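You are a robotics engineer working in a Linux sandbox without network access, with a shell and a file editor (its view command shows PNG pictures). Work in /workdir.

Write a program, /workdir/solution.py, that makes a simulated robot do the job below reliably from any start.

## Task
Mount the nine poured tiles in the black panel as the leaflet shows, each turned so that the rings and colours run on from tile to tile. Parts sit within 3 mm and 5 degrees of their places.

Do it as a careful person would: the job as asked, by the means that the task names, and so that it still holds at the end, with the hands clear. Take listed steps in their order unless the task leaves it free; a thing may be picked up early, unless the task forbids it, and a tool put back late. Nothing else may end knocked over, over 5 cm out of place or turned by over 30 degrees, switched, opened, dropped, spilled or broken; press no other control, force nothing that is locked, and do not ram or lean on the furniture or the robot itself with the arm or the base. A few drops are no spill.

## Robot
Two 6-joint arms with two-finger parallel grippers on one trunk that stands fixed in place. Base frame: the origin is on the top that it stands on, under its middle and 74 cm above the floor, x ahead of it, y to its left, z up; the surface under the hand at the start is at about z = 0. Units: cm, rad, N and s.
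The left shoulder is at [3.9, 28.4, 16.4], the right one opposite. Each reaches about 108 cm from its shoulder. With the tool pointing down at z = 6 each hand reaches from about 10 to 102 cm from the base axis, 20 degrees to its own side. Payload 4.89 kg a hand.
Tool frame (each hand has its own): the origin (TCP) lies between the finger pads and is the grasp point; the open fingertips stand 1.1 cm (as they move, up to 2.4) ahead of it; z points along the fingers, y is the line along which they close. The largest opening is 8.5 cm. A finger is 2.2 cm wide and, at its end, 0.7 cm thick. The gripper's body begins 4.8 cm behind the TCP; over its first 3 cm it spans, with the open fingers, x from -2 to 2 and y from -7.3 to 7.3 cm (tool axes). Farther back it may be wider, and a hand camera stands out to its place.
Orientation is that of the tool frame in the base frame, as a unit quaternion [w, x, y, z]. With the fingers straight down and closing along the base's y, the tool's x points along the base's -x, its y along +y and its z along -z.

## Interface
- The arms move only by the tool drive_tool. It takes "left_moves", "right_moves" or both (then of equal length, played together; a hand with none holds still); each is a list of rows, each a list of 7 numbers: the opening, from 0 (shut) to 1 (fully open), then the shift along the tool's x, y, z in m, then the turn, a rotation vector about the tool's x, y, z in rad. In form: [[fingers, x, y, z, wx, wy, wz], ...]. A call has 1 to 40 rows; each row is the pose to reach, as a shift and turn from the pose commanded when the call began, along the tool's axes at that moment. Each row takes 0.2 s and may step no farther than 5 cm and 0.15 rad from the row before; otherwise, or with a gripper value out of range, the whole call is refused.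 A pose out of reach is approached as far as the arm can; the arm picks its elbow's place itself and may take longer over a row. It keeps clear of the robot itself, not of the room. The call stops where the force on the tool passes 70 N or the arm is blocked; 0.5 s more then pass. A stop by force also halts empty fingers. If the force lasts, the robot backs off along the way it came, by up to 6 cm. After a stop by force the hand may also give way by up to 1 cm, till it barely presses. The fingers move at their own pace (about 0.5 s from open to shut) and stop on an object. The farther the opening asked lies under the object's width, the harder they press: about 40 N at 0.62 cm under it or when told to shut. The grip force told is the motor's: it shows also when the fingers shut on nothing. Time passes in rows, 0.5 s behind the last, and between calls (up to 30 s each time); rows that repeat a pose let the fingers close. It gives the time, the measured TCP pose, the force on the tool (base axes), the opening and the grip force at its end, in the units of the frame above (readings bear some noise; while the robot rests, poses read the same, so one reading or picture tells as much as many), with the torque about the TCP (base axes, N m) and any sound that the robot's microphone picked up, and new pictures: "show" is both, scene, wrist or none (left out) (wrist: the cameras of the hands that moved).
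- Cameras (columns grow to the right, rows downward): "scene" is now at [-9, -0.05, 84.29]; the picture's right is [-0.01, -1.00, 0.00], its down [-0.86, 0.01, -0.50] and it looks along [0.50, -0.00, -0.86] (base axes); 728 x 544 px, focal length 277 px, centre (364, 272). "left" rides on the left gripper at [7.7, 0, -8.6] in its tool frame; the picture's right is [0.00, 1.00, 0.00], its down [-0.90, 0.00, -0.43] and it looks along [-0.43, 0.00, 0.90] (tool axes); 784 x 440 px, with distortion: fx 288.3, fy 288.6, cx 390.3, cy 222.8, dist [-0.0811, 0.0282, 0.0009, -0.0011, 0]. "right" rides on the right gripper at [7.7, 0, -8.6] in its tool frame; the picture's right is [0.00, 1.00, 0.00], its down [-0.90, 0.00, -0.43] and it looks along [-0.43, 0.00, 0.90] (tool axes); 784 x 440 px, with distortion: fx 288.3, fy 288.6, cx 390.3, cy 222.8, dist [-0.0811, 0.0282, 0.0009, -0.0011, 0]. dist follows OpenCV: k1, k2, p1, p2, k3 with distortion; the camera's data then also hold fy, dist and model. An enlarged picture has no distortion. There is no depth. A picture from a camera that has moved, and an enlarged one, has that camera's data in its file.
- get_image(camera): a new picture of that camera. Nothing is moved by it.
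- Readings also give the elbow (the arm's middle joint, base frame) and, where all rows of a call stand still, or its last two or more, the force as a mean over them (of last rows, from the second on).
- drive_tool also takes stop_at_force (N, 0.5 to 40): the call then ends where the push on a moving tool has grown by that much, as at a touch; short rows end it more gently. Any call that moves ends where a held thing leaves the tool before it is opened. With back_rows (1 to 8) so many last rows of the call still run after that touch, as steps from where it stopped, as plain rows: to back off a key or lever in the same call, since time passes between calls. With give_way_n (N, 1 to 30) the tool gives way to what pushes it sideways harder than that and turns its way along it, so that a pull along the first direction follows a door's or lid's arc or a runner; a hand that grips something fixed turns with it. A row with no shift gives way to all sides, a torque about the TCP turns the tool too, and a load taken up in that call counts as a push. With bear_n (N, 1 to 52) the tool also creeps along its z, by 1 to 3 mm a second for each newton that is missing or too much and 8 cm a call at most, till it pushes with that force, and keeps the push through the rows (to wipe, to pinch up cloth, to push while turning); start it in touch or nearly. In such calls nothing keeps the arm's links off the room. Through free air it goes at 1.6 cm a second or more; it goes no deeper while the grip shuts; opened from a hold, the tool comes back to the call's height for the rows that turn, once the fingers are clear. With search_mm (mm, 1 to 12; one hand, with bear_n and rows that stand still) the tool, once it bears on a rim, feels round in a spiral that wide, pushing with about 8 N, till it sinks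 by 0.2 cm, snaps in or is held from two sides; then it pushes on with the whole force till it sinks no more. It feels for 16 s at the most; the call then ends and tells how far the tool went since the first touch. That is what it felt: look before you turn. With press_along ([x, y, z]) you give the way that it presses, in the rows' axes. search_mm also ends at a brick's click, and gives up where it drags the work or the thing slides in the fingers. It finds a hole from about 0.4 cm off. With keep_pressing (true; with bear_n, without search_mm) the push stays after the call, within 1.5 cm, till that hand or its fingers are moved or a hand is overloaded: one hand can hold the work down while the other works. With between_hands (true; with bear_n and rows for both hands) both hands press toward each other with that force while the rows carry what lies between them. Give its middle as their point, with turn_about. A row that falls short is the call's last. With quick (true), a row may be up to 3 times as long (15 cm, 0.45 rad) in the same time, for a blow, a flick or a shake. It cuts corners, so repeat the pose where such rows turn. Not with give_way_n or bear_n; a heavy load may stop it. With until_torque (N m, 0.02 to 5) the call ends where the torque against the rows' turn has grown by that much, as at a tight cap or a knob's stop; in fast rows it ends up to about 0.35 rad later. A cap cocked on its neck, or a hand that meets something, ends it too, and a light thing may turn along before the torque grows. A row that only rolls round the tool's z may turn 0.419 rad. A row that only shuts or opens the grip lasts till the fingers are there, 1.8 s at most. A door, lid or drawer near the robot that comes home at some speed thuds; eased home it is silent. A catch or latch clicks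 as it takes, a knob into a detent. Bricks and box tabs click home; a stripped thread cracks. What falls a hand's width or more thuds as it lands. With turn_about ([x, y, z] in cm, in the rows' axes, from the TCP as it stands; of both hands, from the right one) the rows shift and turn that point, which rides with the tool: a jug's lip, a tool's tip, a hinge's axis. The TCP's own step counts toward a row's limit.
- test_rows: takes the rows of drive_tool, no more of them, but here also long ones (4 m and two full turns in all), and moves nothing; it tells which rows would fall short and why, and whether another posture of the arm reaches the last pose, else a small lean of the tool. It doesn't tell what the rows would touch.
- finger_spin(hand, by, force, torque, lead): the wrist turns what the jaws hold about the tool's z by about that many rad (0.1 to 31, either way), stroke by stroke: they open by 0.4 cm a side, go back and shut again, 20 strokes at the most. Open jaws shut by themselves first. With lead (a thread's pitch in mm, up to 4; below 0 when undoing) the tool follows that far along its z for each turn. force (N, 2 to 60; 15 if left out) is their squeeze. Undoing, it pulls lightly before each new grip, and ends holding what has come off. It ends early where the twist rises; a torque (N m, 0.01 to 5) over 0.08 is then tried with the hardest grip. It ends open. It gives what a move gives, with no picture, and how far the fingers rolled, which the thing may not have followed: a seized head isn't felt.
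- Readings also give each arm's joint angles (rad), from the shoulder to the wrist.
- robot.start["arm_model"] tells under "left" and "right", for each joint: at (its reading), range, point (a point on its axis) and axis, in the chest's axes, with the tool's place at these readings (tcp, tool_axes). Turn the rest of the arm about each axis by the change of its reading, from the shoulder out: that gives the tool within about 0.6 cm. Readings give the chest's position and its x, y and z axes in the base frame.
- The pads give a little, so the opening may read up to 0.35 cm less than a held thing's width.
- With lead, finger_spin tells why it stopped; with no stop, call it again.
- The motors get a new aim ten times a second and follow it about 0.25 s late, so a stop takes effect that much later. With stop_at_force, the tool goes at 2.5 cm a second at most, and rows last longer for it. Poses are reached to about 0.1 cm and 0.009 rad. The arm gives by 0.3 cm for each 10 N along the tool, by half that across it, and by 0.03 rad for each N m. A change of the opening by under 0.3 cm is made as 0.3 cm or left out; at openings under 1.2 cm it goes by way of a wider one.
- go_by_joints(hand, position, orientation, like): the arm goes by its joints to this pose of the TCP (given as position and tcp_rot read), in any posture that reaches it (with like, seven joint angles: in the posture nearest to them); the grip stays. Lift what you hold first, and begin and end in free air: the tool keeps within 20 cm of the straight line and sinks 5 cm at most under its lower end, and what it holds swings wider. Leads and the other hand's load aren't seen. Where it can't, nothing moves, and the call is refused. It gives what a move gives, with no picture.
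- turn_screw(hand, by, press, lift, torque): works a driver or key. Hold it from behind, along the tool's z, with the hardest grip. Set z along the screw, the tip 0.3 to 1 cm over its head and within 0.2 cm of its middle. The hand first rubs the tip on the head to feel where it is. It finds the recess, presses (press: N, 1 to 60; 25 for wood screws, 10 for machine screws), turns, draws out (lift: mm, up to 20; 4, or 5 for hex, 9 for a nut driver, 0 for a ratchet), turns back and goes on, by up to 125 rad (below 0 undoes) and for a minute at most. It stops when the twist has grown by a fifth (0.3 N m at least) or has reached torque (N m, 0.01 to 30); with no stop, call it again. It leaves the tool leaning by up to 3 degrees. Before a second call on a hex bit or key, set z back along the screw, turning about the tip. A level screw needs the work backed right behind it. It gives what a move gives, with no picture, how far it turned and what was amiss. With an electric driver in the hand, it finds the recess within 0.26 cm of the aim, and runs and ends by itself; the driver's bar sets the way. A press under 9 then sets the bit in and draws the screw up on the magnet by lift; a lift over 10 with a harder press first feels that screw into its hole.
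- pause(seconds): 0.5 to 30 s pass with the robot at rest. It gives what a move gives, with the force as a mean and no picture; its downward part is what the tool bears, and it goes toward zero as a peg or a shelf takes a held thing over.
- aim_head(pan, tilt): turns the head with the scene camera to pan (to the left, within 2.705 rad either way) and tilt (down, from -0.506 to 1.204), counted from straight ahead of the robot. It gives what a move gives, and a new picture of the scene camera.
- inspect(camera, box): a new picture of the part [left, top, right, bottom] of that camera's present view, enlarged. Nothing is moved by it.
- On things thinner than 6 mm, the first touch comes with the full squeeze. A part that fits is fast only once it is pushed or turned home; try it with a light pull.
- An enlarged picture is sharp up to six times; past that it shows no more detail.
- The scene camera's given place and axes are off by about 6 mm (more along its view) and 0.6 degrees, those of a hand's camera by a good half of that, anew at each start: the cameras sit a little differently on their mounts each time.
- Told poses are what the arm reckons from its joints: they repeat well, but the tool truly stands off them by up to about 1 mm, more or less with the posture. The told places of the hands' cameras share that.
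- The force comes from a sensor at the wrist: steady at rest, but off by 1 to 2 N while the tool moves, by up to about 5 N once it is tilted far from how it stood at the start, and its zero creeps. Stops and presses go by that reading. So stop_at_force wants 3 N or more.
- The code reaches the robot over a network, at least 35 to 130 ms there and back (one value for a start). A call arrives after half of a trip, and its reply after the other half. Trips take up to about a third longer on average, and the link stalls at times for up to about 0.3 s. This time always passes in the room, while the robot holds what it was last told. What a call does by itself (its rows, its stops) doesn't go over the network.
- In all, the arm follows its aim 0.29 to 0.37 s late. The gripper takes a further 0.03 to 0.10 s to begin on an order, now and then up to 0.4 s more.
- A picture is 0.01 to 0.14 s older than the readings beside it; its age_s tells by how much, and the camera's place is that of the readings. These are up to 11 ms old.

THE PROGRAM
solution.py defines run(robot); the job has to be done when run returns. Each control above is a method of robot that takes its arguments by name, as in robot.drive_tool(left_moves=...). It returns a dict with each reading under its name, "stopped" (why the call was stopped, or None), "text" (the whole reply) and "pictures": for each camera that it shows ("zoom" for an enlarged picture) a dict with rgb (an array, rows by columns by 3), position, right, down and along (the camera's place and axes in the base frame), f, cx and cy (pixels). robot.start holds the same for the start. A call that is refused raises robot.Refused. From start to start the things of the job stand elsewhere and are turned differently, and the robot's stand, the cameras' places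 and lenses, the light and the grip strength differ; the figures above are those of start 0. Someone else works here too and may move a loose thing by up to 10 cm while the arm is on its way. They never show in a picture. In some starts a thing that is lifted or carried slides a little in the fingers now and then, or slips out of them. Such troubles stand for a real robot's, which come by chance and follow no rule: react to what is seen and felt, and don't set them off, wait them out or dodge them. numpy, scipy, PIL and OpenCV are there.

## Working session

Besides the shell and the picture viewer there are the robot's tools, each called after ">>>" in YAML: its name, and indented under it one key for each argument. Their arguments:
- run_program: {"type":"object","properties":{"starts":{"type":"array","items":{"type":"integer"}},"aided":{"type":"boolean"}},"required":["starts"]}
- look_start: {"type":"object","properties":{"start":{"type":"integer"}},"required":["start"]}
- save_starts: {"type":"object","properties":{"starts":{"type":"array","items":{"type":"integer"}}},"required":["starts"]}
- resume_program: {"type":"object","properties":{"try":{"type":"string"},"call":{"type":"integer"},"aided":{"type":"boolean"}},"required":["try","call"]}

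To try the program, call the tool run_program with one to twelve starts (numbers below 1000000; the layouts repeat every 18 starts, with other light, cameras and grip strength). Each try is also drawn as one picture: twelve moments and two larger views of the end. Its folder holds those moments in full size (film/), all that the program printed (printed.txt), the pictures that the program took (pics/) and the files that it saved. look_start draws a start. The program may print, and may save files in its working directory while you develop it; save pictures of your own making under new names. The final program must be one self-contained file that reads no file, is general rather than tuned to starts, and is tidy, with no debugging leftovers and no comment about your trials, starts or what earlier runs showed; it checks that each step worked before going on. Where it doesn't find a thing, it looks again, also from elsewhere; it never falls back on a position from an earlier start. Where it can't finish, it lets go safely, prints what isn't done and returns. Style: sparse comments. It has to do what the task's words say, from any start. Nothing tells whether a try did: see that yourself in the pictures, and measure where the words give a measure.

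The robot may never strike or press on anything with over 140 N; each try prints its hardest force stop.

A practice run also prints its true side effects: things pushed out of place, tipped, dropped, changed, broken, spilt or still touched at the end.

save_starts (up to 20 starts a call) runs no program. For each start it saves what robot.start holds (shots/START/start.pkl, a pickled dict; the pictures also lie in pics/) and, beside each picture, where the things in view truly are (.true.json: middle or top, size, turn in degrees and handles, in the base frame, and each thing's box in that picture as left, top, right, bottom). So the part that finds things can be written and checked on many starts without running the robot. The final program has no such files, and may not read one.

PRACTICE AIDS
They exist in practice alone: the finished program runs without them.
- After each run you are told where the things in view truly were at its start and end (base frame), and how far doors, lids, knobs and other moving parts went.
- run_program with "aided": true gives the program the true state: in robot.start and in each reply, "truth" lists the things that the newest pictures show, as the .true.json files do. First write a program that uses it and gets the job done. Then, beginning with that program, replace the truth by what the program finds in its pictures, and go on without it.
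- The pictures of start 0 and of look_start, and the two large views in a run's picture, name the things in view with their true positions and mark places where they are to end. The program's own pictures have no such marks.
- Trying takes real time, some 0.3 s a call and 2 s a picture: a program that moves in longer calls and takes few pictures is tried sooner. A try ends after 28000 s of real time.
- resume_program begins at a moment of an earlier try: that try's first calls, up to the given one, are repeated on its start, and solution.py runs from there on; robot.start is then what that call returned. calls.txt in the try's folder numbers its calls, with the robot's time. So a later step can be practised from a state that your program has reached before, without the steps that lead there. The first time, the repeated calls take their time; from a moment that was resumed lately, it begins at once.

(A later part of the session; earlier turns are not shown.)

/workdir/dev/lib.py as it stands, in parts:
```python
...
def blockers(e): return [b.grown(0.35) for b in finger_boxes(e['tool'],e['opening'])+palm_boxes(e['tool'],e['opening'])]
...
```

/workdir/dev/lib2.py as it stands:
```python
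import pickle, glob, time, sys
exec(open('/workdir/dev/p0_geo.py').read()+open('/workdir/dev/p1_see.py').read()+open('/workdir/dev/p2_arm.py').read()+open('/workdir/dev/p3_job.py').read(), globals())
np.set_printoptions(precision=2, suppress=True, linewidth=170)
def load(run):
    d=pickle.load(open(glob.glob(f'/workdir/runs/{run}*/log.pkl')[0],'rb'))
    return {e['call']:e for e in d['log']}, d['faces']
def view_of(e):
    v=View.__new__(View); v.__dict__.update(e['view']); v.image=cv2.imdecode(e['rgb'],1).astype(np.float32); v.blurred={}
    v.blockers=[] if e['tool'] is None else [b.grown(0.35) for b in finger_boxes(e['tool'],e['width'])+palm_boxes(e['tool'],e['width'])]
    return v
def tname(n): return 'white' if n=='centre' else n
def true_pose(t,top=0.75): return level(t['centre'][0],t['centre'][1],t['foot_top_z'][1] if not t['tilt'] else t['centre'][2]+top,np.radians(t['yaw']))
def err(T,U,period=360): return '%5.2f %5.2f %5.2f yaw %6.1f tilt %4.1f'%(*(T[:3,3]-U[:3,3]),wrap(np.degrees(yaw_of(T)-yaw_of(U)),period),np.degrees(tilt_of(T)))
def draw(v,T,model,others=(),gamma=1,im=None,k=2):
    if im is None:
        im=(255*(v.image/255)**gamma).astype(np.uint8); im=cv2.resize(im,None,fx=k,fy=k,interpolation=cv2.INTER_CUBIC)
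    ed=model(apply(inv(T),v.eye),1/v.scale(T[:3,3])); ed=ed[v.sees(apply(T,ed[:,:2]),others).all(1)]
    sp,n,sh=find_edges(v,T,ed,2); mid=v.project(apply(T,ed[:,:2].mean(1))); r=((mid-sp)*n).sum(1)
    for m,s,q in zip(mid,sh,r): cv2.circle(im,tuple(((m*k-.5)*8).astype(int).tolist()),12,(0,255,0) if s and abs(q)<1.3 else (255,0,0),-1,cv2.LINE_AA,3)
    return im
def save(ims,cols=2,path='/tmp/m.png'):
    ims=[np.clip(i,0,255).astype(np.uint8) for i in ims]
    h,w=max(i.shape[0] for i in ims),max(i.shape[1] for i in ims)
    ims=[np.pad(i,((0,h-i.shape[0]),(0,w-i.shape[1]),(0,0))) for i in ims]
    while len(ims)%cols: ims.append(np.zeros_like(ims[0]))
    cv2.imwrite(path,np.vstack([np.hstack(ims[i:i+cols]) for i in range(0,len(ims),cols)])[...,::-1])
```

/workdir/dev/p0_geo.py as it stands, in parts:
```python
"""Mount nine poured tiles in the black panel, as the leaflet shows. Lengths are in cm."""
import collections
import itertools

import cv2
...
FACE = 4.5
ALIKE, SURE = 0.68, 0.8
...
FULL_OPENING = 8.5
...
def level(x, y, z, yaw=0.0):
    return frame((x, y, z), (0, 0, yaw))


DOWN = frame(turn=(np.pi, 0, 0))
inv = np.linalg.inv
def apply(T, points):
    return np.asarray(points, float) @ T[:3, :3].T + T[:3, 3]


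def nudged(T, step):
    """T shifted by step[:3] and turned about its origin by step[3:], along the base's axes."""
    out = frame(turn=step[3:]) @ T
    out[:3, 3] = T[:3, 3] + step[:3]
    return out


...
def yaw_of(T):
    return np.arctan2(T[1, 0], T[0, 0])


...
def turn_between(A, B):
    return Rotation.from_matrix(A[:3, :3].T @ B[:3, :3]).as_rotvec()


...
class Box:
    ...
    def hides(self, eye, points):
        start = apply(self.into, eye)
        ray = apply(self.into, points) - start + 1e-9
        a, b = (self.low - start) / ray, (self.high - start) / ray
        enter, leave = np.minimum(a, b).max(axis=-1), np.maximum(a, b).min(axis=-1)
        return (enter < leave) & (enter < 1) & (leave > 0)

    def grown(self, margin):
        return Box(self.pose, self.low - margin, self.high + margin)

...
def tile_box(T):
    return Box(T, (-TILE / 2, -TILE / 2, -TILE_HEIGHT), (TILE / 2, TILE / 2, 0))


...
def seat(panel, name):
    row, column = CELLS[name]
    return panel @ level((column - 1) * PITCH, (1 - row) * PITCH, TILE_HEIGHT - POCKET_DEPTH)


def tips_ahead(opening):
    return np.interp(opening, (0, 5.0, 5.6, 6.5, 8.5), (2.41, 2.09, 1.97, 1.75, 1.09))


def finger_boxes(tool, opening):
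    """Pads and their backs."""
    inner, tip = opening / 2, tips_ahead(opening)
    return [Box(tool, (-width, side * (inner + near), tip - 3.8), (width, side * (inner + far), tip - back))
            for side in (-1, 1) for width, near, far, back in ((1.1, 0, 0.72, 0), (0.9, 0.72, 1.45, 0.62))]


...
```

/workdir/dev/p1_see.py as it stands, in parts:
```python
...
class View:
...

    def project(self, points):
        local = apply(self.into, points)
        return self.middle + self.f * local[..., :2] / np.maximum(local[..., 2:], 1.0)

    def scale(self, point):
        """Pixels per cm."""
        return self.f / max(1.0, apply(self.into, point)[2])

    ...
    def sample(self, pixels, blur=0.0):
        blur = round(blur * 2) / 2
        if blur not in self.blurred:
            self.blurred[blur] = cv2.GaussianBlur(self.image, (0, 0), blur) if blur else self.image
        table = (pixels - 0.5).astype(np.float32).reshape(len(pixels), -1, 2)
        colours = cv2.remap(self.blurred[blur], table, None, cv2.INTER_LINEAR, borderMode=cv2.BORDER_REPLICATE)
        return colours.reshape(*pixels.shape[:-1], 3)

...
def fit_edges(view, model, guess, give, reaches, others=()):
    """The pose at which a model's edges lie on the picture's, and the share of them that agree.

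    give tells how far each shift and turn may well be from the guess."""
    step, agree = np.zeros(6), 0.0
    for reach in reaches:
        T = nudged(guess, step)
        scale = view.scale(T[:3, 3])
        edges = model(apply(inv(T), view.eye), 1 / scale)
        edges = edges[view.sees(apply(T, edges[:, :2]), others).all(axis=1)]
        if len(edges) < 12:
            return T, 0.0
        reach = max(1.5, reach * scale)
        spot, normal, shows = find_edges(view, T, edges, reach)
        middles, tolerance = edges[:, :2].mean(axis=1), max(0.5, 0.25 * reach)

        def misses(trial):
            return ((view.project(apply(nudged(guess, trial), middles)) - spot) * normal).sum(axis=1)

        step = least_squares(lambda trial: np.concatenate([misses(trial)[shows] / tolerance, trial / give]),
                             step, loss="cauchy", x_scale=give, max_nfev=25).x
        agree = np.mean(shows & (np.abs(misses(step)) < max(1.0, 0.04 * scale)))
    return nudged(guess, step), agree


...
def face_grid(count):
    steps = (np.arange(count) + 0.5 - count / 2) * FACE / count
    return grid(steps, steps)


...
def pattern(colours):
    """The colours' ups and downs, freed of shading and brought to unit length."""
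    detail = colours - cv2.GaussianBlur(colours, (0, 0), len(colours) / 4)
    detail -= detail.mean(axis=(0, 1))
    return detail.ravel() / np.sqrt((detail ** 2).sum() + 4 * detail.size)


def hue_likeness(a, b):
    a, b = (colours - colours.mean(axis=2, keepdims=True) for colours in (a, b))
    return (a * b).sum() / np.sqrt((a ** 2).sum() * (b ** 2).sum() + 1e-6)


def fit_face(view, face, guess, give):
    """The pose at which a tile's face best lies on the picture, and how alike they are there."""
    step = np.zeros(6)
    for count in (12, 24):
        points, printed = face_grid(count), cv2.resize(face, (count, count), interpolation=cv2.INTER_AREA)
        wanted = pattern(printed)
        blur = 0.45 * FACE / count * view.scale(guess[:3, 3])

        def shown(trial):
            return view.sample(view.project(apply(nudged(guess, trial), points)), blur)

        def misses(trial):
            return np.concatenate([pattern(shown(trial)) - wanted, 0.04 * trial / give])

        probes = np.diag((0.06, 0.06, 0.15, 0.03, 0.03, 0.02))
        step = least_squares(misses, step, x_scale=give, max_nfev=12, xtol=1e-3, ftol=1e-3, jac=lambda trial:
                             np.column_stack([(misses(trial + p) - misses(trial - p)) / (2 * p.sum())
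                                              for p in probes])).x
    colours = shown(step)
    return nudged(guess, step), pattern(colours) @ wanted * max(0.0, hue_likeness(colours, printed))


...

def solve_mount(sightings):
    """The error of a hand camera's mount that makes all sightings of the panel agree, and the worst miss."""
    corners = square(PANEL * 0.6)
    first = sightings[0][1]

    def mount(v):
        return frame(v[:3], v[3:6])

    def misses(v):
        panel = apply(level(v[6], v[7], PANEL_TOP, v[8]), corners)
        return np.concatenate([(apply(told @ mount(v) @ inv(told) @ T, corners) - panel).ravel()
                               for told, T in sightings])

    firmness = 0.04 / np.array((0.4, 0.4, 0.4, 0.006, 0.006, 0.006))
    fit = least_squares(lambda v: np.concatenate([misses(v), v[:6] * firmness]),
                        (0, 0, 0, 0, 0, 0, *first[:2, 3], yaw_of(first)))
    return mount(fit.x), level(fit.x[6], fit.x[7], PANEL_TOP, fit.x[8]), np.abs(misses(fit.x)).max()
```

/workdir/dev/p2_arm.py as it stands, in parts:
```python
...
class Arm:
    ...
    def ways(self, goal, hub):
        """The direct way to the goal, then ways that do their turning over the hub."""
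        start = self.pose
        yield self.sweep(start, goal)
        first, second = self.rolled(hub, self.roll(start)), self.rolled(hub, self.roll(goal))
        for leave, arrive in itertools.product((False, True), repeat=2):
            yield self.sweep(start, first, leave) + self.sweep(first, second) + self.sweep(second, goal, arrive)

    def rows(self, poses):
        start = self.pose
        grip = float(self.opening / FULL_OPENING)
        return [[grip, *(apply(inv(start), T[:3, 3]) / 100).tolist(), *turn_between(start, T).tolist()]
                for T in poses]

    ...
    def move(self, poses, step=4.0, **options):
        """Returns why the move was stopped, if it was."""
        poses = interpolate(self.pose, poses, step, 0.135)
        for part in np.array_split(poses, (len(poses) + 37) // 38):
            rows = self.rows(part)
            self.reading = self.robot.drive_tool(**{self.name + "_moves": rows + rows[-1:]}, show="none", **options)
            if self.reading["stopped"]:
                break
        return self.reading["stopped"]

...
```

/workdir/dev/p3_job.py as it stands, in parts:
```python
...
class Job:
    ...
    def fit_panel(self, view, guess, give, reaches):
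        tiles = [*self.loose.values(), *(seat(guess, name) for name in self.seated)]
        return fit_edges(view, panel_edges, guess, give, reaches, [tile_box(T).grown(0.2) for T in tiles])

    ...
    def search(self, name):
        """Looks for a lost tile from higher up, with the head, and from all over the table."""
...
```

View /tmp/m.png

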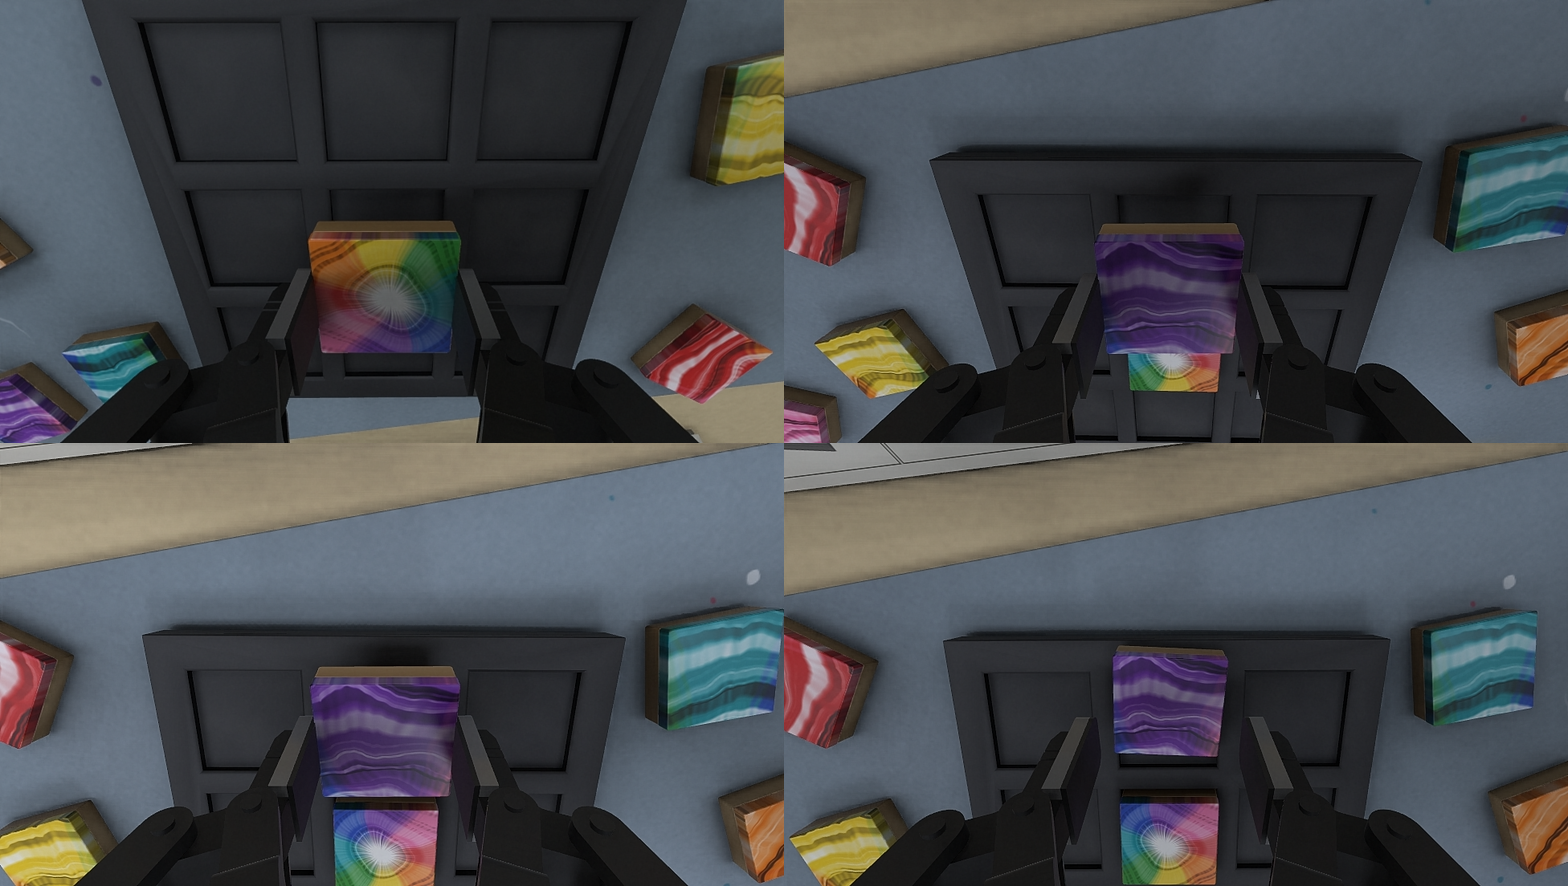

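```bash
cd /workdir/dev; python3 - <<'EOF'
s=open('p1_see.py').read()
s=s.replace('''    def project(self, points):
        local''','''    def relative_to(self, T):
        """The same picture with its camera told in another frame, and nothing taken to block it."""
        view = copy.copy(self)
        view.eye, view.into, view.blockers = apply(inv(T), self.eye), self.into @ T, []
        return view

    def project(self, points):
        local''')
s=s.replace('''        step = least_squares(lambda trial: np.concatenate([misses(trial)[shows] / tolerance, trial / give]),
                             step, loss="cauchy", x_scale=give, max_nfev=25).x
''','''        def costs(trial):
            miss = misses(trial)[shows] / tolerance
            return np.concatenate([np.sign(miss) * np.sqrt(np.log1p(miss ** 2)), trial / give])

        step = least_squares(costs, step, x_scale=give, max_nfev=30).x
''')
s=s.replace('''def fit_face(view, face, guess, give):''','''def likeness_at(view, face, T):
    printed = cv2.resize(face, (24, 24), interpolation=cv2.INTER_AREA)
    colours = view.colours(apply(T, face_grid(24)), FACE / 24)
    return pattern(colours) @ pattern(printed) * max(0.0, hue_likeness(colours, printed))


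def fit_face(view, face, guess, give):''')
s=s.replace('''        points, printed = face_grid(count), cv2.resize(face, (count, count), interpolation=cv2.INTER_AREA)
        wanted = pattern(printed)
        blur = 0.45 * FACE / count * view.scale(guess[:3, 3])

        def shown(trial):
            return view.sample(view.project(apply(nudged(guess, trial), points)), blur)

        def misses(trial):
            return np.concatenate([pattern(shown(trial)) - wanted, 0.04 * trial / give])
''','''        points, wanted = face_grid(count), pattern(cv2.resize(face, (count, count), interpolation=cv2.INTER_AREA))
        blur = 0.45 * FACE / count * view.scale(guess[:3, 3])

        def misses(trial):
            shown = view.sample(view.project(apply(nudged(guess, trial), points)), blur)
            return np.concatenate([pattern(shown) - wanted, 0.04 * trial / give])
''')
s=s.replace('''    colours = shown(step)
    return nudged(guess, step), pattern(colours) @ wanted * max(0.0, hue_likeness(colours, printed))
''','''    return nudged(guess, step), likeness_at(view, face, nudged(guess, step))
''')
s=s.replace('''def solve_mount(''','''def fit_held(view, face, expected):
    """A tile's pose between the pads, where it can only slide and pivot, and how well the picture bears it out."""
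    def refined(guess):
        T, agree = fit_edges(view, tile_edges, guess, (0.4, 0.1, 0.4, 0.015, 0.1, 0.015), (0.25, 0.12, 0.06))
        return T, agree * min(1.0, likeness_at(view, face, T) / ALIKE) ** 2

    best = refined(expected)
    if best[1] < 0.85:
        for slide, pivot in itertools.product((0, -0.9, 0.9), (0, -0.3, 0.3)):
            guess = nudged(expected, np.array([slide, 0, 0, 0, pivot, 0]))
            guess, _ = fit_face(view, face, guess, (0.7, 0.03, 0.1, 0.005, 0.15, 0.005))
            best = max(best, refined(guess), key=lambda fit: fit[1])
    return best


def solve_mount(''')
open('p1_see.py','w').write(s)
s=open('p0_geo.py').read()
s=s.replace("import collections\n","import collections\nimport copy\n")
open('p0_geo.py','w').write(s)
s=open('p2_arm.py').read()
s=s.replace('''        start = self.pose
        grip = float(self.opening / FULL_OPENING)
        return [[grip, *(apply(inv(start), T[:3, 3]) / 100).tolist(), *turn_between(start, T).tolist()]
                for T in poses]
''','''        start, rows, last = self.pose, [], np.zeros(3)
        for T in poses:
            turn = turn_between(start, T)
            axis = turn / (np.linalg.norm(turn) + 1e-12)
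            last = turn + 2 * np.pi * axis * np.round((last - turn) @ axis / (2 * np.pi))
            rows.append([float(v) for v in (self.opening / FULL_OPENING, *apply(inv(start), T[:3, 3]) / 100, *last)])
        return rows
''')
s=s.replace("np.array_split(poses, (len(poses) + 37) // 38)","np.array_split(poses, len(poses) // 23 + 1)")
open('p2_arm.py','w').write(s)
EOF
cat > t10.py <<'EOF'
from lib2 import *
import re
L,F=load('011')
name=None; n=0
for line in open('../runs/011_start0/printed.txt'):
    m=re.search(r'plan (\w+) .*held \[([^\]]*)\]',line)
    if m: name=m[1]; nominal=np.array(m[2].split(),float); first=True
    m=re.match(r'\[ *\d+ #(\d+)\]   held',line)
    if m:
        e=L[int(m[1])]; v=view_of(e)
        if first: H=e['held']; first=False
        t=time.time()
        vv=v.relative_to(e['tool'])
        T,sc=fit_held(vv,F[name],H)
        k=np.round(yaw_of(DOWN@T)/(np.pi/2))
        v.blockers.append(tile_box(e['tool']@T).grown(.2))
        job=Job.__new__(Job); job.loose=e['loose']; job.seated=e['seated']; P=level(33.9,-0.8,2.3,np.radians(-96))
        Q,a=job.fit_panel(v,nudged(P,np.r_[np.random.randn(2)*.1,0,0,0,0]),(0.3, 0.3, 0.05, 0.002, 0.002, 0.02), (0.35, 0.15, 0.08))
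        n+=1
        if n%2 or sc<.85: print(m[1],name,'%.1fs'%(time.time()-t),T[:3,3],np.degrees(turn_between(DOWN,T@level(0,0,0,-k*np.pi/2))),'sc %.2f like %.2f'%(sc,likeness_at(vv,F[name],T)),'|',err(e['tool']@T,true_pose(e['truth'][tname(name)]))[:28],'| P',err(Q,P)[:28],'%.2f'%a)
EOF
python3 t10.py
```

```text
32 centre 0.1s [0.05 0.04 1.33] [-0.19 -0.04  0.06] sc 0.88 like 0.82 |  0.05  0.09  0.01 yaw   -0.1 | P -0.05  0.07 -0.01 yaw   -0.1 1.00
230 purple 0.0s [ 0.11 -0.04  1.41] [-0.02  0.29 -0.23] sc 0.98 like 0.79 | -0.04  0.03 -0.10 yaw   -0.1 | P -0.05  0.04 -0.01 yaw   -0.1 0.90
252 purple 0.0s [ 0.02 -0.02  1.39] [0.05 0.13 0.56] sc 0.92 like 0.80 | -0.01  0.01 -0.12 yaw    0.1 | P -0.05  0.03  0.00 yaw   -0.1 0.88
258 purple 0.0s [ 0.01 -0.    1.4 ] [0.27 0.11 0.33] sc 0.96 like 0.78 | -0.10  0.02 -0.07 yaw    0.1 | P -0.05  0.02  0.00 yaw   -0.1 0.83
278 purple 0.0s [-0.01 -0.02  1.35] [ 0.05  0.49 -0.13] sc 0.96 like 0.76 | -0.17  0.03 -0.02 yaw    0.0 | P -0.06  0.01  0.02 yaw   -0.0 0.68
284 purple 0.0s [-0.05 -0.02  1.35] [0.17 0.48 0.02] sc 0.96 like 0.79 | -0.07 -0.01 -0.06 yaw   -0.7 | P  0.19  0.08  0.00 yaw   -0.6 0.73
304 purple 0.0s [-0.01 -0.05  1.33] [-0.28  0.56 -0.44] sc 0.85 like 0.76 | -0.19  0.01 -0.09 yaw    0.1 | P -0.09  0.03  0.01 yaw   -0.0 0.66
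310 purple 0.0s [ 0.02 -0.02  1.34] [-0.35  0.45 -0.46] sc 0.88 like 0.76 | -0.11  0.07 -0.08 yaw   -0.3 | P -0.06  0.02  0.02 yaw   -0.0 0.73
332 purple 0.0s [-0.02 -0.02  1.38] [-0.03  0.23 -0.22] sc 0.96 like 0.76 | -0.14 -0.01 -0.10 yaw   -0.5 | P -0.09  0.02  0.02 yaw   -0.0 0.71
354 purple 0.0s [-0.01 -0.03  1.37] [ 0.24 -0.16 -0.32] sc 0.88 like 0.76 | -0.14  0.04 -0.05 yaw   -0.6 | P -0.06  0.02  0.02 yaw   -0.1 0.71
376 purple 0.0s [-0.04 -0.02  1.34] [-0.16  0.23 -0.3 ] sc 0.96 like 0.77 | -0.12 -0.01 -0.10 yaw   -0.3 | P -0.07 -0.00  0.02 yaw   -0.1 0.83
398 purple 0.0s [-0.01 -0.03  1.4 ] [ 0.28  0.01 -0.25] sc 0.94 like 0.76 | -0.17  0.03 -0.05 yaw    0.0 | P -0.08  0.02  0.01 yaw   -0.1 0.69
404 purple 0.1s [-0.03 -0.01  1.45] [ 0.13  0.17 -0.24] sc 0.94 like 0.77 | -0.23  0.03 -0.10 yaw   -0.2 | P  0.16  0.00  0.01 yaw   -0.2 0.76
424 red 0.0s [ 0.05 -0.03  1.41] [0.03 0.89 0.09] sc 0.90 like 0.87 |  0.01 -0.03 -0.08 yaw   -0.1 | P -0.04  0.05  0.04 yaw   -0.0 0.98
432 red 0.0s [ 0.06 -0.04  1.44] [-0.    0.99 -0.02] sc 0.90 like 0.88 | -0.01 -0.04 -0.11 yaw   -0.5 | P -0.03  0.03  0.03 yaw   -0.1 0.98
438 red 0.0s [ 0.05 -0.03  1.4 ] [ 0.07  0.94 -0.06] sc 0.90 like 0.87 |  0.04 -0.04 -0.02 yaw   -0.6 | P -0.03  0.04  0.03 yaw   -0.0 0.98
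460 red 0.0s [ 0.01 -0.04  1.3 ] [-0.89  0.72 -0.02] sc 0.85 like 0.89 |  0.00  0.07 -0.02 yaw   -0.7 | P -0.04  0.05  0.01 yaw   -0.0 0.95
480 teal 0.0s [-0.   -0.02  1.25] [0.13 0.19 0.05] sc 0.96 like 0.84 | -0.02  0.04 -0.06 yaw   -0.3 | P  0.01  0.02  0.04 yaw   -0.0 0.90
501 teal 0.0s [ 0.01 -0.05  1.3 ] [-1.12  0.49 -0.04] sc 0.94 like 0.88 |  0.03  0.06 -0.10 yaw   -0.1 | P -0.06 -0.01  0.00 yaw   -0.1 0.79
507 teal 0.0s [-0.02 -0.04  1.32] [-1.19  0.42 -0.2 ] sc 0.94 like 0.88 | -0.04  0.10 -0.11 yaw   -0.1 | P -0.03  0.00  0.02 yaw   -0.0 0.81
527 teal 0.0s [-0.02 -0.05  1.41] [ 0.02  0.15 -0.33] sc 0.98 like 0.86 |  0.01  0.03 -0.08 yaw   -0.3 | P -0.02 -0.00  0.00 yaw   -0.0 1.00
533 teal 0.0s [-0.   -0.03  1.35] [-0.06  0.12 -0.15] sc 0.92 like 0.92 |  0.03  0.25 -0.04 yaw    0.2 | P -0.02  0.04  0.02 yaw   -0.0 1.00
539 teal 0.0s [ 0.01 -0.04  1.34] [-0.01  0.26 -0.2 ] sc 0.96 like 0.92 |  0.04  0.20 -0.03 yaw   -0.5 | P -0.02  0.03  0.02 yaw   -0.0 1.00
561 teal 0.0s [-0.03 -0.04  1.31] [-0.33  0.41 -0.35] sc 0.92 like 0.87 | -0.02  0.06 -0.11 yaw   -0.1 | P -0.01  0.01  0.00 yaw   -0.1 1.00
581 teal 0.0s [-0.03 -0.05  1.41] [0.09 0.02 0.42] sc 0.96 like 0.86 |  0.07  0.09 -0.11 yaw    0.3 | P -0.01 -0.00  0.01 yaw   -0.1 1.00
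587 teal 0.0s [-0.04 -0.06  1.4 ] [0.28 0.36 0.4 ] sc 0.98 like 0.92 |  0.03  0.21 -0.13 yaw   -0.3 | P -0.00  0.02  0.01 yaw   -0.1 1.00
593 teal 0.0s [-0.   -0.03  1.37] [0.27 0.21 0.41] sc 0.98 like 0.92 |  0.03  0.17 -0.07 yaw    0.1 | P -0.02  0.01  0.01 yaw   -0.1 1.00
615 teal 0.0s [-0.01 -0.05  1.26] [-0.29  0.83 -0.31] sc 0.92 like 0.87 | -0.04 -0.01 -0.07 yaw   -0.2 | P -0.02  0.00  0.01 yaw   -0.1 1.00
618 teal 0.4s [-0.03 -0.03  1.25] [-0.79  2.28  0.02] sc 0.77 like 0.91 | -0.06  0.15 -0.03 yaw   -0.3 | P -0.03  0.01  0.01 yaw   -0.1 1.00
635 teal 0.0s [ 0.   -0.04  1.38] [ 0.43 -0.36 -0.09] sc 0.94 like 0.86 | -0.00  0.06 -0.07 yaw    0.2 | P -0.01 -0.02  0.00 yaw   -0.1 0.98
641 teal 0.0s [-0.03 -0.05  1.38] [ 0.24 -0.06 -0.12] sc 0.98 like 0.92 |  0.01  0.18 -0.09 yaw   -0.2 | P -0.02  0.02 -0.01 yaw   -0.1 1.00
647 teal 0.0s [-0.01 -0.03  1.35] [ 0.26 -0.11  0.05] sc 0.96 like 0.92 |  0.01  0.23 -0.06 yaw   -0.3 | P -0.04  0.04  0.01 yaw   -0.0 1.00
669 teal 0.0s [-0.01 -0.03  1.31] [-0.89  0.87 -0.26] sc 0.92 like 0.88 | -0.02  0.03 -0.01 yaw   -0.1 | P -0.04  0.01  0.03 yaw   -0.1 1.00
675 teal 0.0s [-0.02 -0.04  1.33] [-0.83  0.79 -0.33] sc 0.92 like 0.88 | -0.00  0.01 -0.08 yaw   -0.8 | P -0.02 -0.00  0.02 yaw   -0.1 1.00
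678 teal 0.5s [-0.06 -0.03  1.33] [-0.37  2.03 -0.41] sc 0.77 like 0.91 |  0.01  0.16 -0.07 yaw   -0.8 | P -0.03  0.01  0.02 yaw   -0.1 1.00
697 orange 0.0s [ 0.01 -0.04  1.37] [-0.04  0.21 -0.34] sc 0.96 like 0.76 |  0.01  0.00 -0.10 yaw   -0.8 | P  0.01  0.02  0.01 yaw   -0.1 0.96
703 orange 0.0s [0.05 0.   1.4 ] [ 0.28 -0.11 -0.42] sc 0.94 like 0.71 | -0.05 -0.23 -0.07 yaw   -0.0 | P -0.00 -0.02 -0.02 yaw   -0.1 1.00
724 orange 0.0s [-0.03  0.01  1.35] [ 0.3  -0.05 -0.16] sc 1.00 like 0.72 | -0.16 -0.10 -0.06 yaw   -0.7 | P -0.05 -0.00 -0.01 yaw   -0.0 1.00
749 orange 0.0s [ 0.   -0.05  1.31] [-0.05  0.1  -0.11] sc 0.94 like 0.77 |  0.01  0.05 -0.06 yaw   -0.6 | P  0.02  0.01 -0.01 yaw   -0.1 0.98
773 orange 0.0s [-0.04 -0.    1.29] [-0.39 -0.04 -0.32] sc 1.00 like 0.75 | -0.09  0.01 -0.10 yaw   -0.7 | P -0.01  0.00  0.01 yaw   -0.1 1.00
795 orange 0.0s [-0.09 -0.    1.45] [ 0.32  0.37 -0.26] sc 0.98 like 0.76 | -0.05  0.05 -0.14 yaw   -0.3 | P -0.00 -0.01 -0.00 yaw   -0.0 0.96
801 orange 0.0s [-0.05  0.    1.4 ] [ 0.74  0.25 -0.44] sc 0.92 like 0.70 | -0.09 -0.15 -0.09 yaw   -0.0 | P -0.01 -0.02  0.00 yaw   -0.0 1.00
822 orange 0.0s [ 0.02 -0.03  1.33] [ 0.53 -0.11 -0.28] sc 0.96 like 0.73 |  0.01 -0.16 -0.10 yaw   -0.4 | P -0.00  0.01 -0.01 yaw   -0.0 1.00
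843 orange 0.0s [ 0.02 -0.01  1.35] [ 0.12  0.17 -0.66] sc 0.96 like 0.73 | -0.15 -0.13 -0.05 yaw    0.0 | P -0.02 -0.03 -0.00 yaw   -0.0 1.00
849 orange 0.0s [ 0.03 -0.    1.34] [ 0.02  0.09 -0.75] sc 0.88 like 0.72 | -0.15 -0.17 -0.06 yaw   -0.5 | P -0.05 -0.03  0.00 yaw   -0.1 1.00
873 orange 0.4s [0.04 0.01 1.31] [-0.09  0.29 -0.31] sc 0.83 like 0.81 |  0.02  0.05  0.01 yaw   -0.4 | P -0.01  0.03  0.00 yaw   -0.0 1.00
876 orange 0.4s [ 0.05 -0.    1.34] [-0.22  0.28 -0.27] sc 0.83 like 0.82 |  0.03  0.04 -0.02 yaw   -0.3 | P -0.02  0.02 -0.00 yaw   -0.1 0.60
900 green 0.0s [ 0.   -0.04  1.37] [-0.47  1.15  0.26] sc 0.94 like 0.78 | -0.01  0.08 -0.10 yaw   -0.0 | P -0.01  0.05 -0.01 yaw   -0.1 1.00
927 pink 0.0s [0.02 0.01 1.36] [-0.56  0.07 -0.08] sc 0.88 like 0.83 |  0.01  0.00 -0.09 yaw   -0.1 | P -0.04  0.02  0.01 yaw   -0.1 0.93
933 pink 0.0s [0.05 0.02 1.36] [-0.48  0.07 -0.11] sc 0.94 like 0.84 |  0.05  0.00 -0.05 yaw   -0.0 | P -0.02  0.06 -0.01 yaw   -0.1 1.00
939 pink 0.0s [0.03 0.05 1.34] [-0.41  0.01 -0.18] sc 0.94 like 0.84 | -0.01  0.04 -0.02 yaw    0.1 | P -0.01  0.06 -0.00 yaw   -0.1 1.00
961 pink 0.0s [-0.02  0.    1.34] [-0.38  0.01  0.01] sc 0.94 like 0.84 | -0.02  0.03 -0.01 yaw    0.4 | P -0.04  0.04  0.00 yaw   -0.1 1.00
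967 pink 0.0s [-0.05  0.04  1.33] [-0.43  0.04  0.02] sc 0.90 like 0.84 | -0.02 -0.22 -0.04 yaw   -0.3 | P -0.03  0.00  0.02 yaw   -0.2 1.00
989 pink 0.0s [-0.07  0.02  1.39] [-0.42  0.46  0.09] sc 0.88 like 0.83 |  0.01 -0.06 -0.07 yaw   -0.2 | P -0.03  0.03  0.04 yaw   -0.0 0.91
995 pink 0.0s [-0.04  0.06  1.37] [-0.5   0.25  0.02] sc 0.90 like 0.84 |  0.04 -0.10 -0.04 yaw    0.0 | P -0.00  0.02  0.03 yaw   -0.1 0.90
1015 pink 0.0s [-0.05  0.02  1.6 ] [-0.09 -0.15 -0.1 ] sc 0.90 like 0.83 |  0.01 -0.01 -0.03 yaw    0.1 | P -0.03  0.04  0.02 yaw   -0.1 0.93
1021 pink 0.0s [-0.01  0.04  1.6 ] [-0.   -0.25 -0.23] sc 0.90 like 0.84 | -0.05 -0.14 -0.04 yaw    0.4 | P -0.03  0.03 -0.00 yaw   -0.1 0.97
1027 pink 0.0s [-0.04  0.04  1.57] [-0.03 -0.18 -0.19] sc 0.92 like 0.84 |  0.02 -0.15 -0.04 yaw    0.3 | P -0.03 -0.02  0.01 yaw   -0.2 1.00
1049 pink 0.0s [0.02 0.04 1.28] [-0.43  0.78  0.2 ] sc 0.92 like 0.85 |  0.02 -0.02 -0.03 yaw    0.0 | P -0.01  0.04 -0.01 yaw   -0.1 1.00
1069 pink 0.0s [-0.06  0.04  1.71] [-0.25 -0.05 -0.27] sc 0.90 like 0.83 |  0.05 -0.01 -0.09 yaw   -0.4 | P -0.01  0.03  0.01 yaw   -0.1 0.93
1075 pink 0.0s [-0.05  0.04  1.65] [-0.26 -0.22 -0.27] sc 0.90 like 0.85 | -0.03 -0.21 -0.05 yaw   -0.2 | P -0.02 -0.02  0.01 yaw   -0.2 1.00
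1097 pink 0.0s [0.03 0.   1.74] [-0.06  0.78  0.18] sc 0.94 like 0.83 |  0.03  0.03 -0.07 yaw   -0.4 | P -0.05  0.02  0.00 yaw   -0.1 0.96
1107 pink 0.0s [0.05 0.02 1.74] [-0.39  0.72  0.15] sc 0.96 like 0.83 |  0.01  0.00 -0.06 yaw   -0.4 | P -0.05  0.03  0.01 yaw   -0.1 1.00
1131 pink 0.0s [-0.03 -0.01  1.35] [ 0.38 -0.12 -0.13] sc 0.98 like 0.82 | -0.03 -0.04 -0.02 yaw    0.1 | P -0.06  0.01  0.00 yaw   -0.0 0.92
1151 blue 0.0s [ 0.06 -0.04  1.27] [ 0.17  0.14 -0.32] sc 0.94 like 0.75 |  0.01 -0.01 -0.11 yaw   -0.5 | P -0.02 -0.01 -0.01 yaw   -0.0 1.00
1157 blue 0.0s [ 0.02 -0.06  1.27] [ 0.16  0.14 -0.24] sc 0.96 like 0.75 |  0.02  0.07 -0.03 yaw   -0.5 | P  0.02  0.02 -0.00 yaw   -0.1 1.00
1179 blue 0.0s [ 0.06 -0.01  1.26] [-0.8   0.2  -0.03] sc 0.94 like 0.77 | -0.04  0.00 -0.09 yaw    0.8 | P -0.03  0.00  0.01 yaw   -0.1 1.00
1370 teal 0.0s [0.01 0.01 1.35] [-0.23  0.55  0.12] sc 0.88 like 0.83 |  0.04 -0.00 -0.06 yaw   -0.2 | P -0.03  0.03  0.03 yaw   -0.2 1.00
```

```bash
cd /workdir/dev; cat > t11.py <<'EOF'
from lib2 import *
L,F=load('011')
ims=[]
P=level(33.87,-0.77,2.3,np.radians(-96.1))
for c,name in ((284,'purple'),(404,'purple'),(876,'orange'),(304,'purple')):
    e=L[c]; v=view_of(e)
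    k=np.round(yaw_of(DOWN@e['held'])/(np.pi/2))
    T,sc=fit_held(v.relative_to(e['tool']),F[name],level(0,0,1.34)@DOWN@level(0,0,0,k*np.pi/2))
    v.blockers.append(tile_box(e['tool']@T).grown(.2))
    oth=[tile_box(T).grown(.2) for T in [*e['loose'].values(),*(seat(P,n) for n in e['seated'])]]
    ims.append(draw(v,P,panel_edges,oth,gamma=.6,k=1))
save(ims)
EOF
python3 t11.py
```

```text
(no output)
```

View /tmp/m.png

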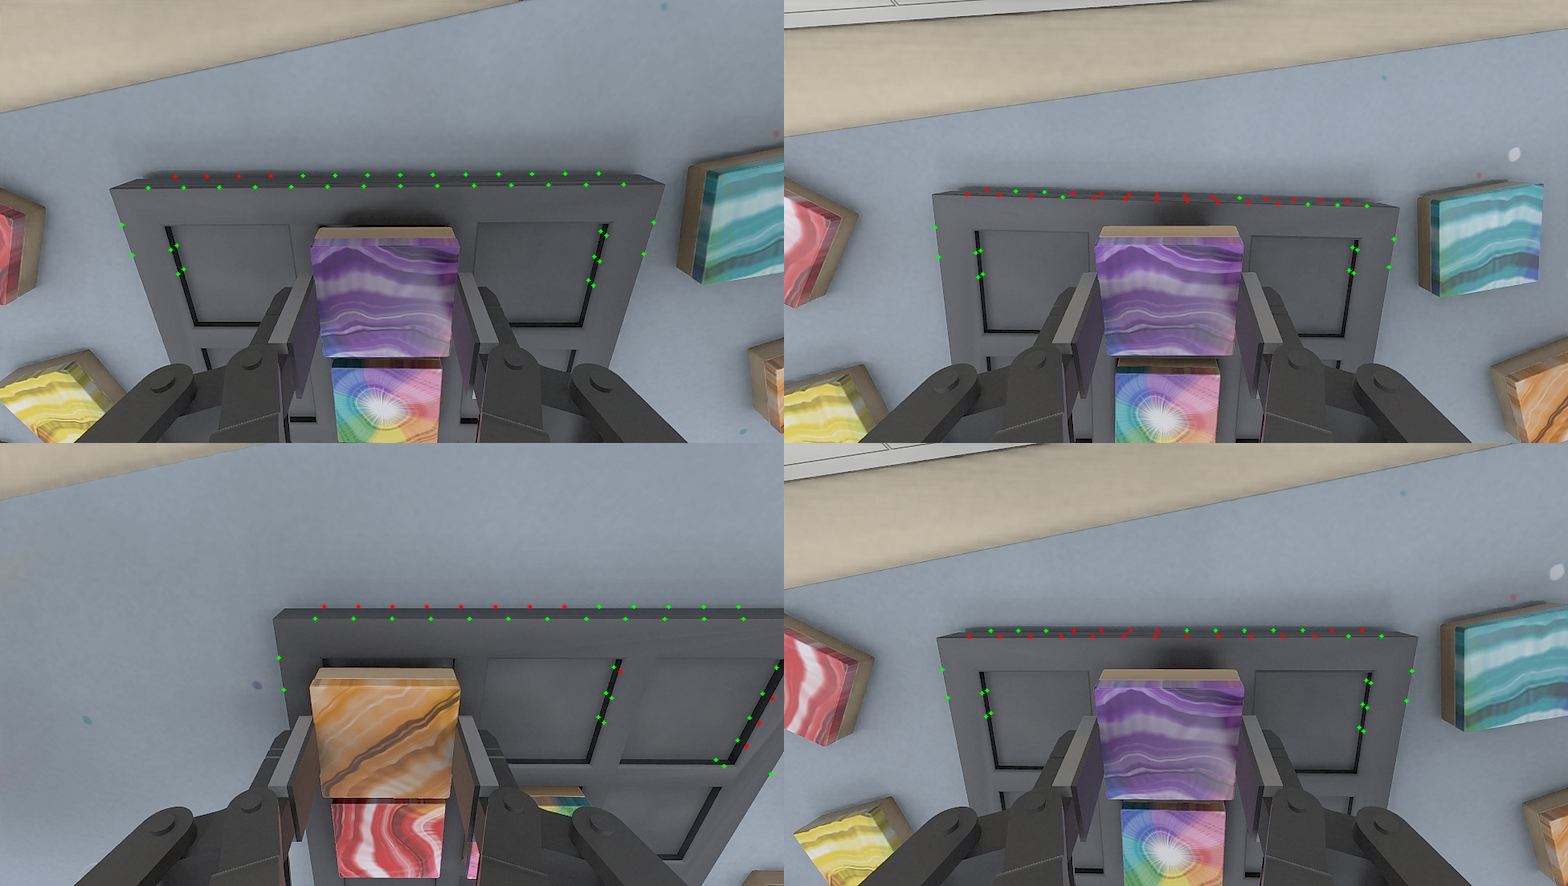

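```bash
cd /workdir/dev; cat > t12.py <<'EOF'
from lib2 import *
L,F=load('011')
def link_boxes(tool, opening):
    inner, tip = opening / 2, tips_ahead(opening)
    return [Box(tool, (-2, -4.4, -8.8), (2, 4.4, -4.8))] + [
        Box(tool, (-1.2, side * inner, -8.8), (1.2, side * (inner + out), tip - back)) for side in (-1, 1) for out,back in ((1.6,3.6),(4.4,4.6))]
ims=[]
for c in (284,289,23,10,13,876):
    c=min(L,key=lambda k:abs(k-c)); e=L[c]; v=view_of(e); print(c,e['width'],v.f)
    im=(255*(v.image/255)**.6).astype(np.uint8)
    u,w=np.meshgrid(np.arange(im.shape[1])+.5,np.arange(im.shape[0])+.5)
    pts=apply(inv(v.into),np.stack([(u-v.middle[0])/v.f*30,(w-v.middle[1])/v.f*30,np.full_like(u,30)],-1))
    for boxes,col in ((v.blockers,(255,0,0)),([b.grown(.2) for b in finger_boxes(e['tool'],e['width'])+link_boxes(e['tool'],e['width'])],(0,255,0))):
        m=np.any([b.hides(v.eye,pts) for b in boxes],0).astype(np.uint8)
        cv2.drawContours(im,cv2.findContours(m,cv2.RETR_LIST,cv2.CHAIN_APPROX_NONE)[0],-1,col,1)
    ims.append(im)
save(ims)
EOF
python3 t12.py
```

```text
284 5.0 334.5
289 5.4 334.5
23 6.44 334.5
11 8.51 320.5
14 8.51 320.5
876 5.0 334.5
```

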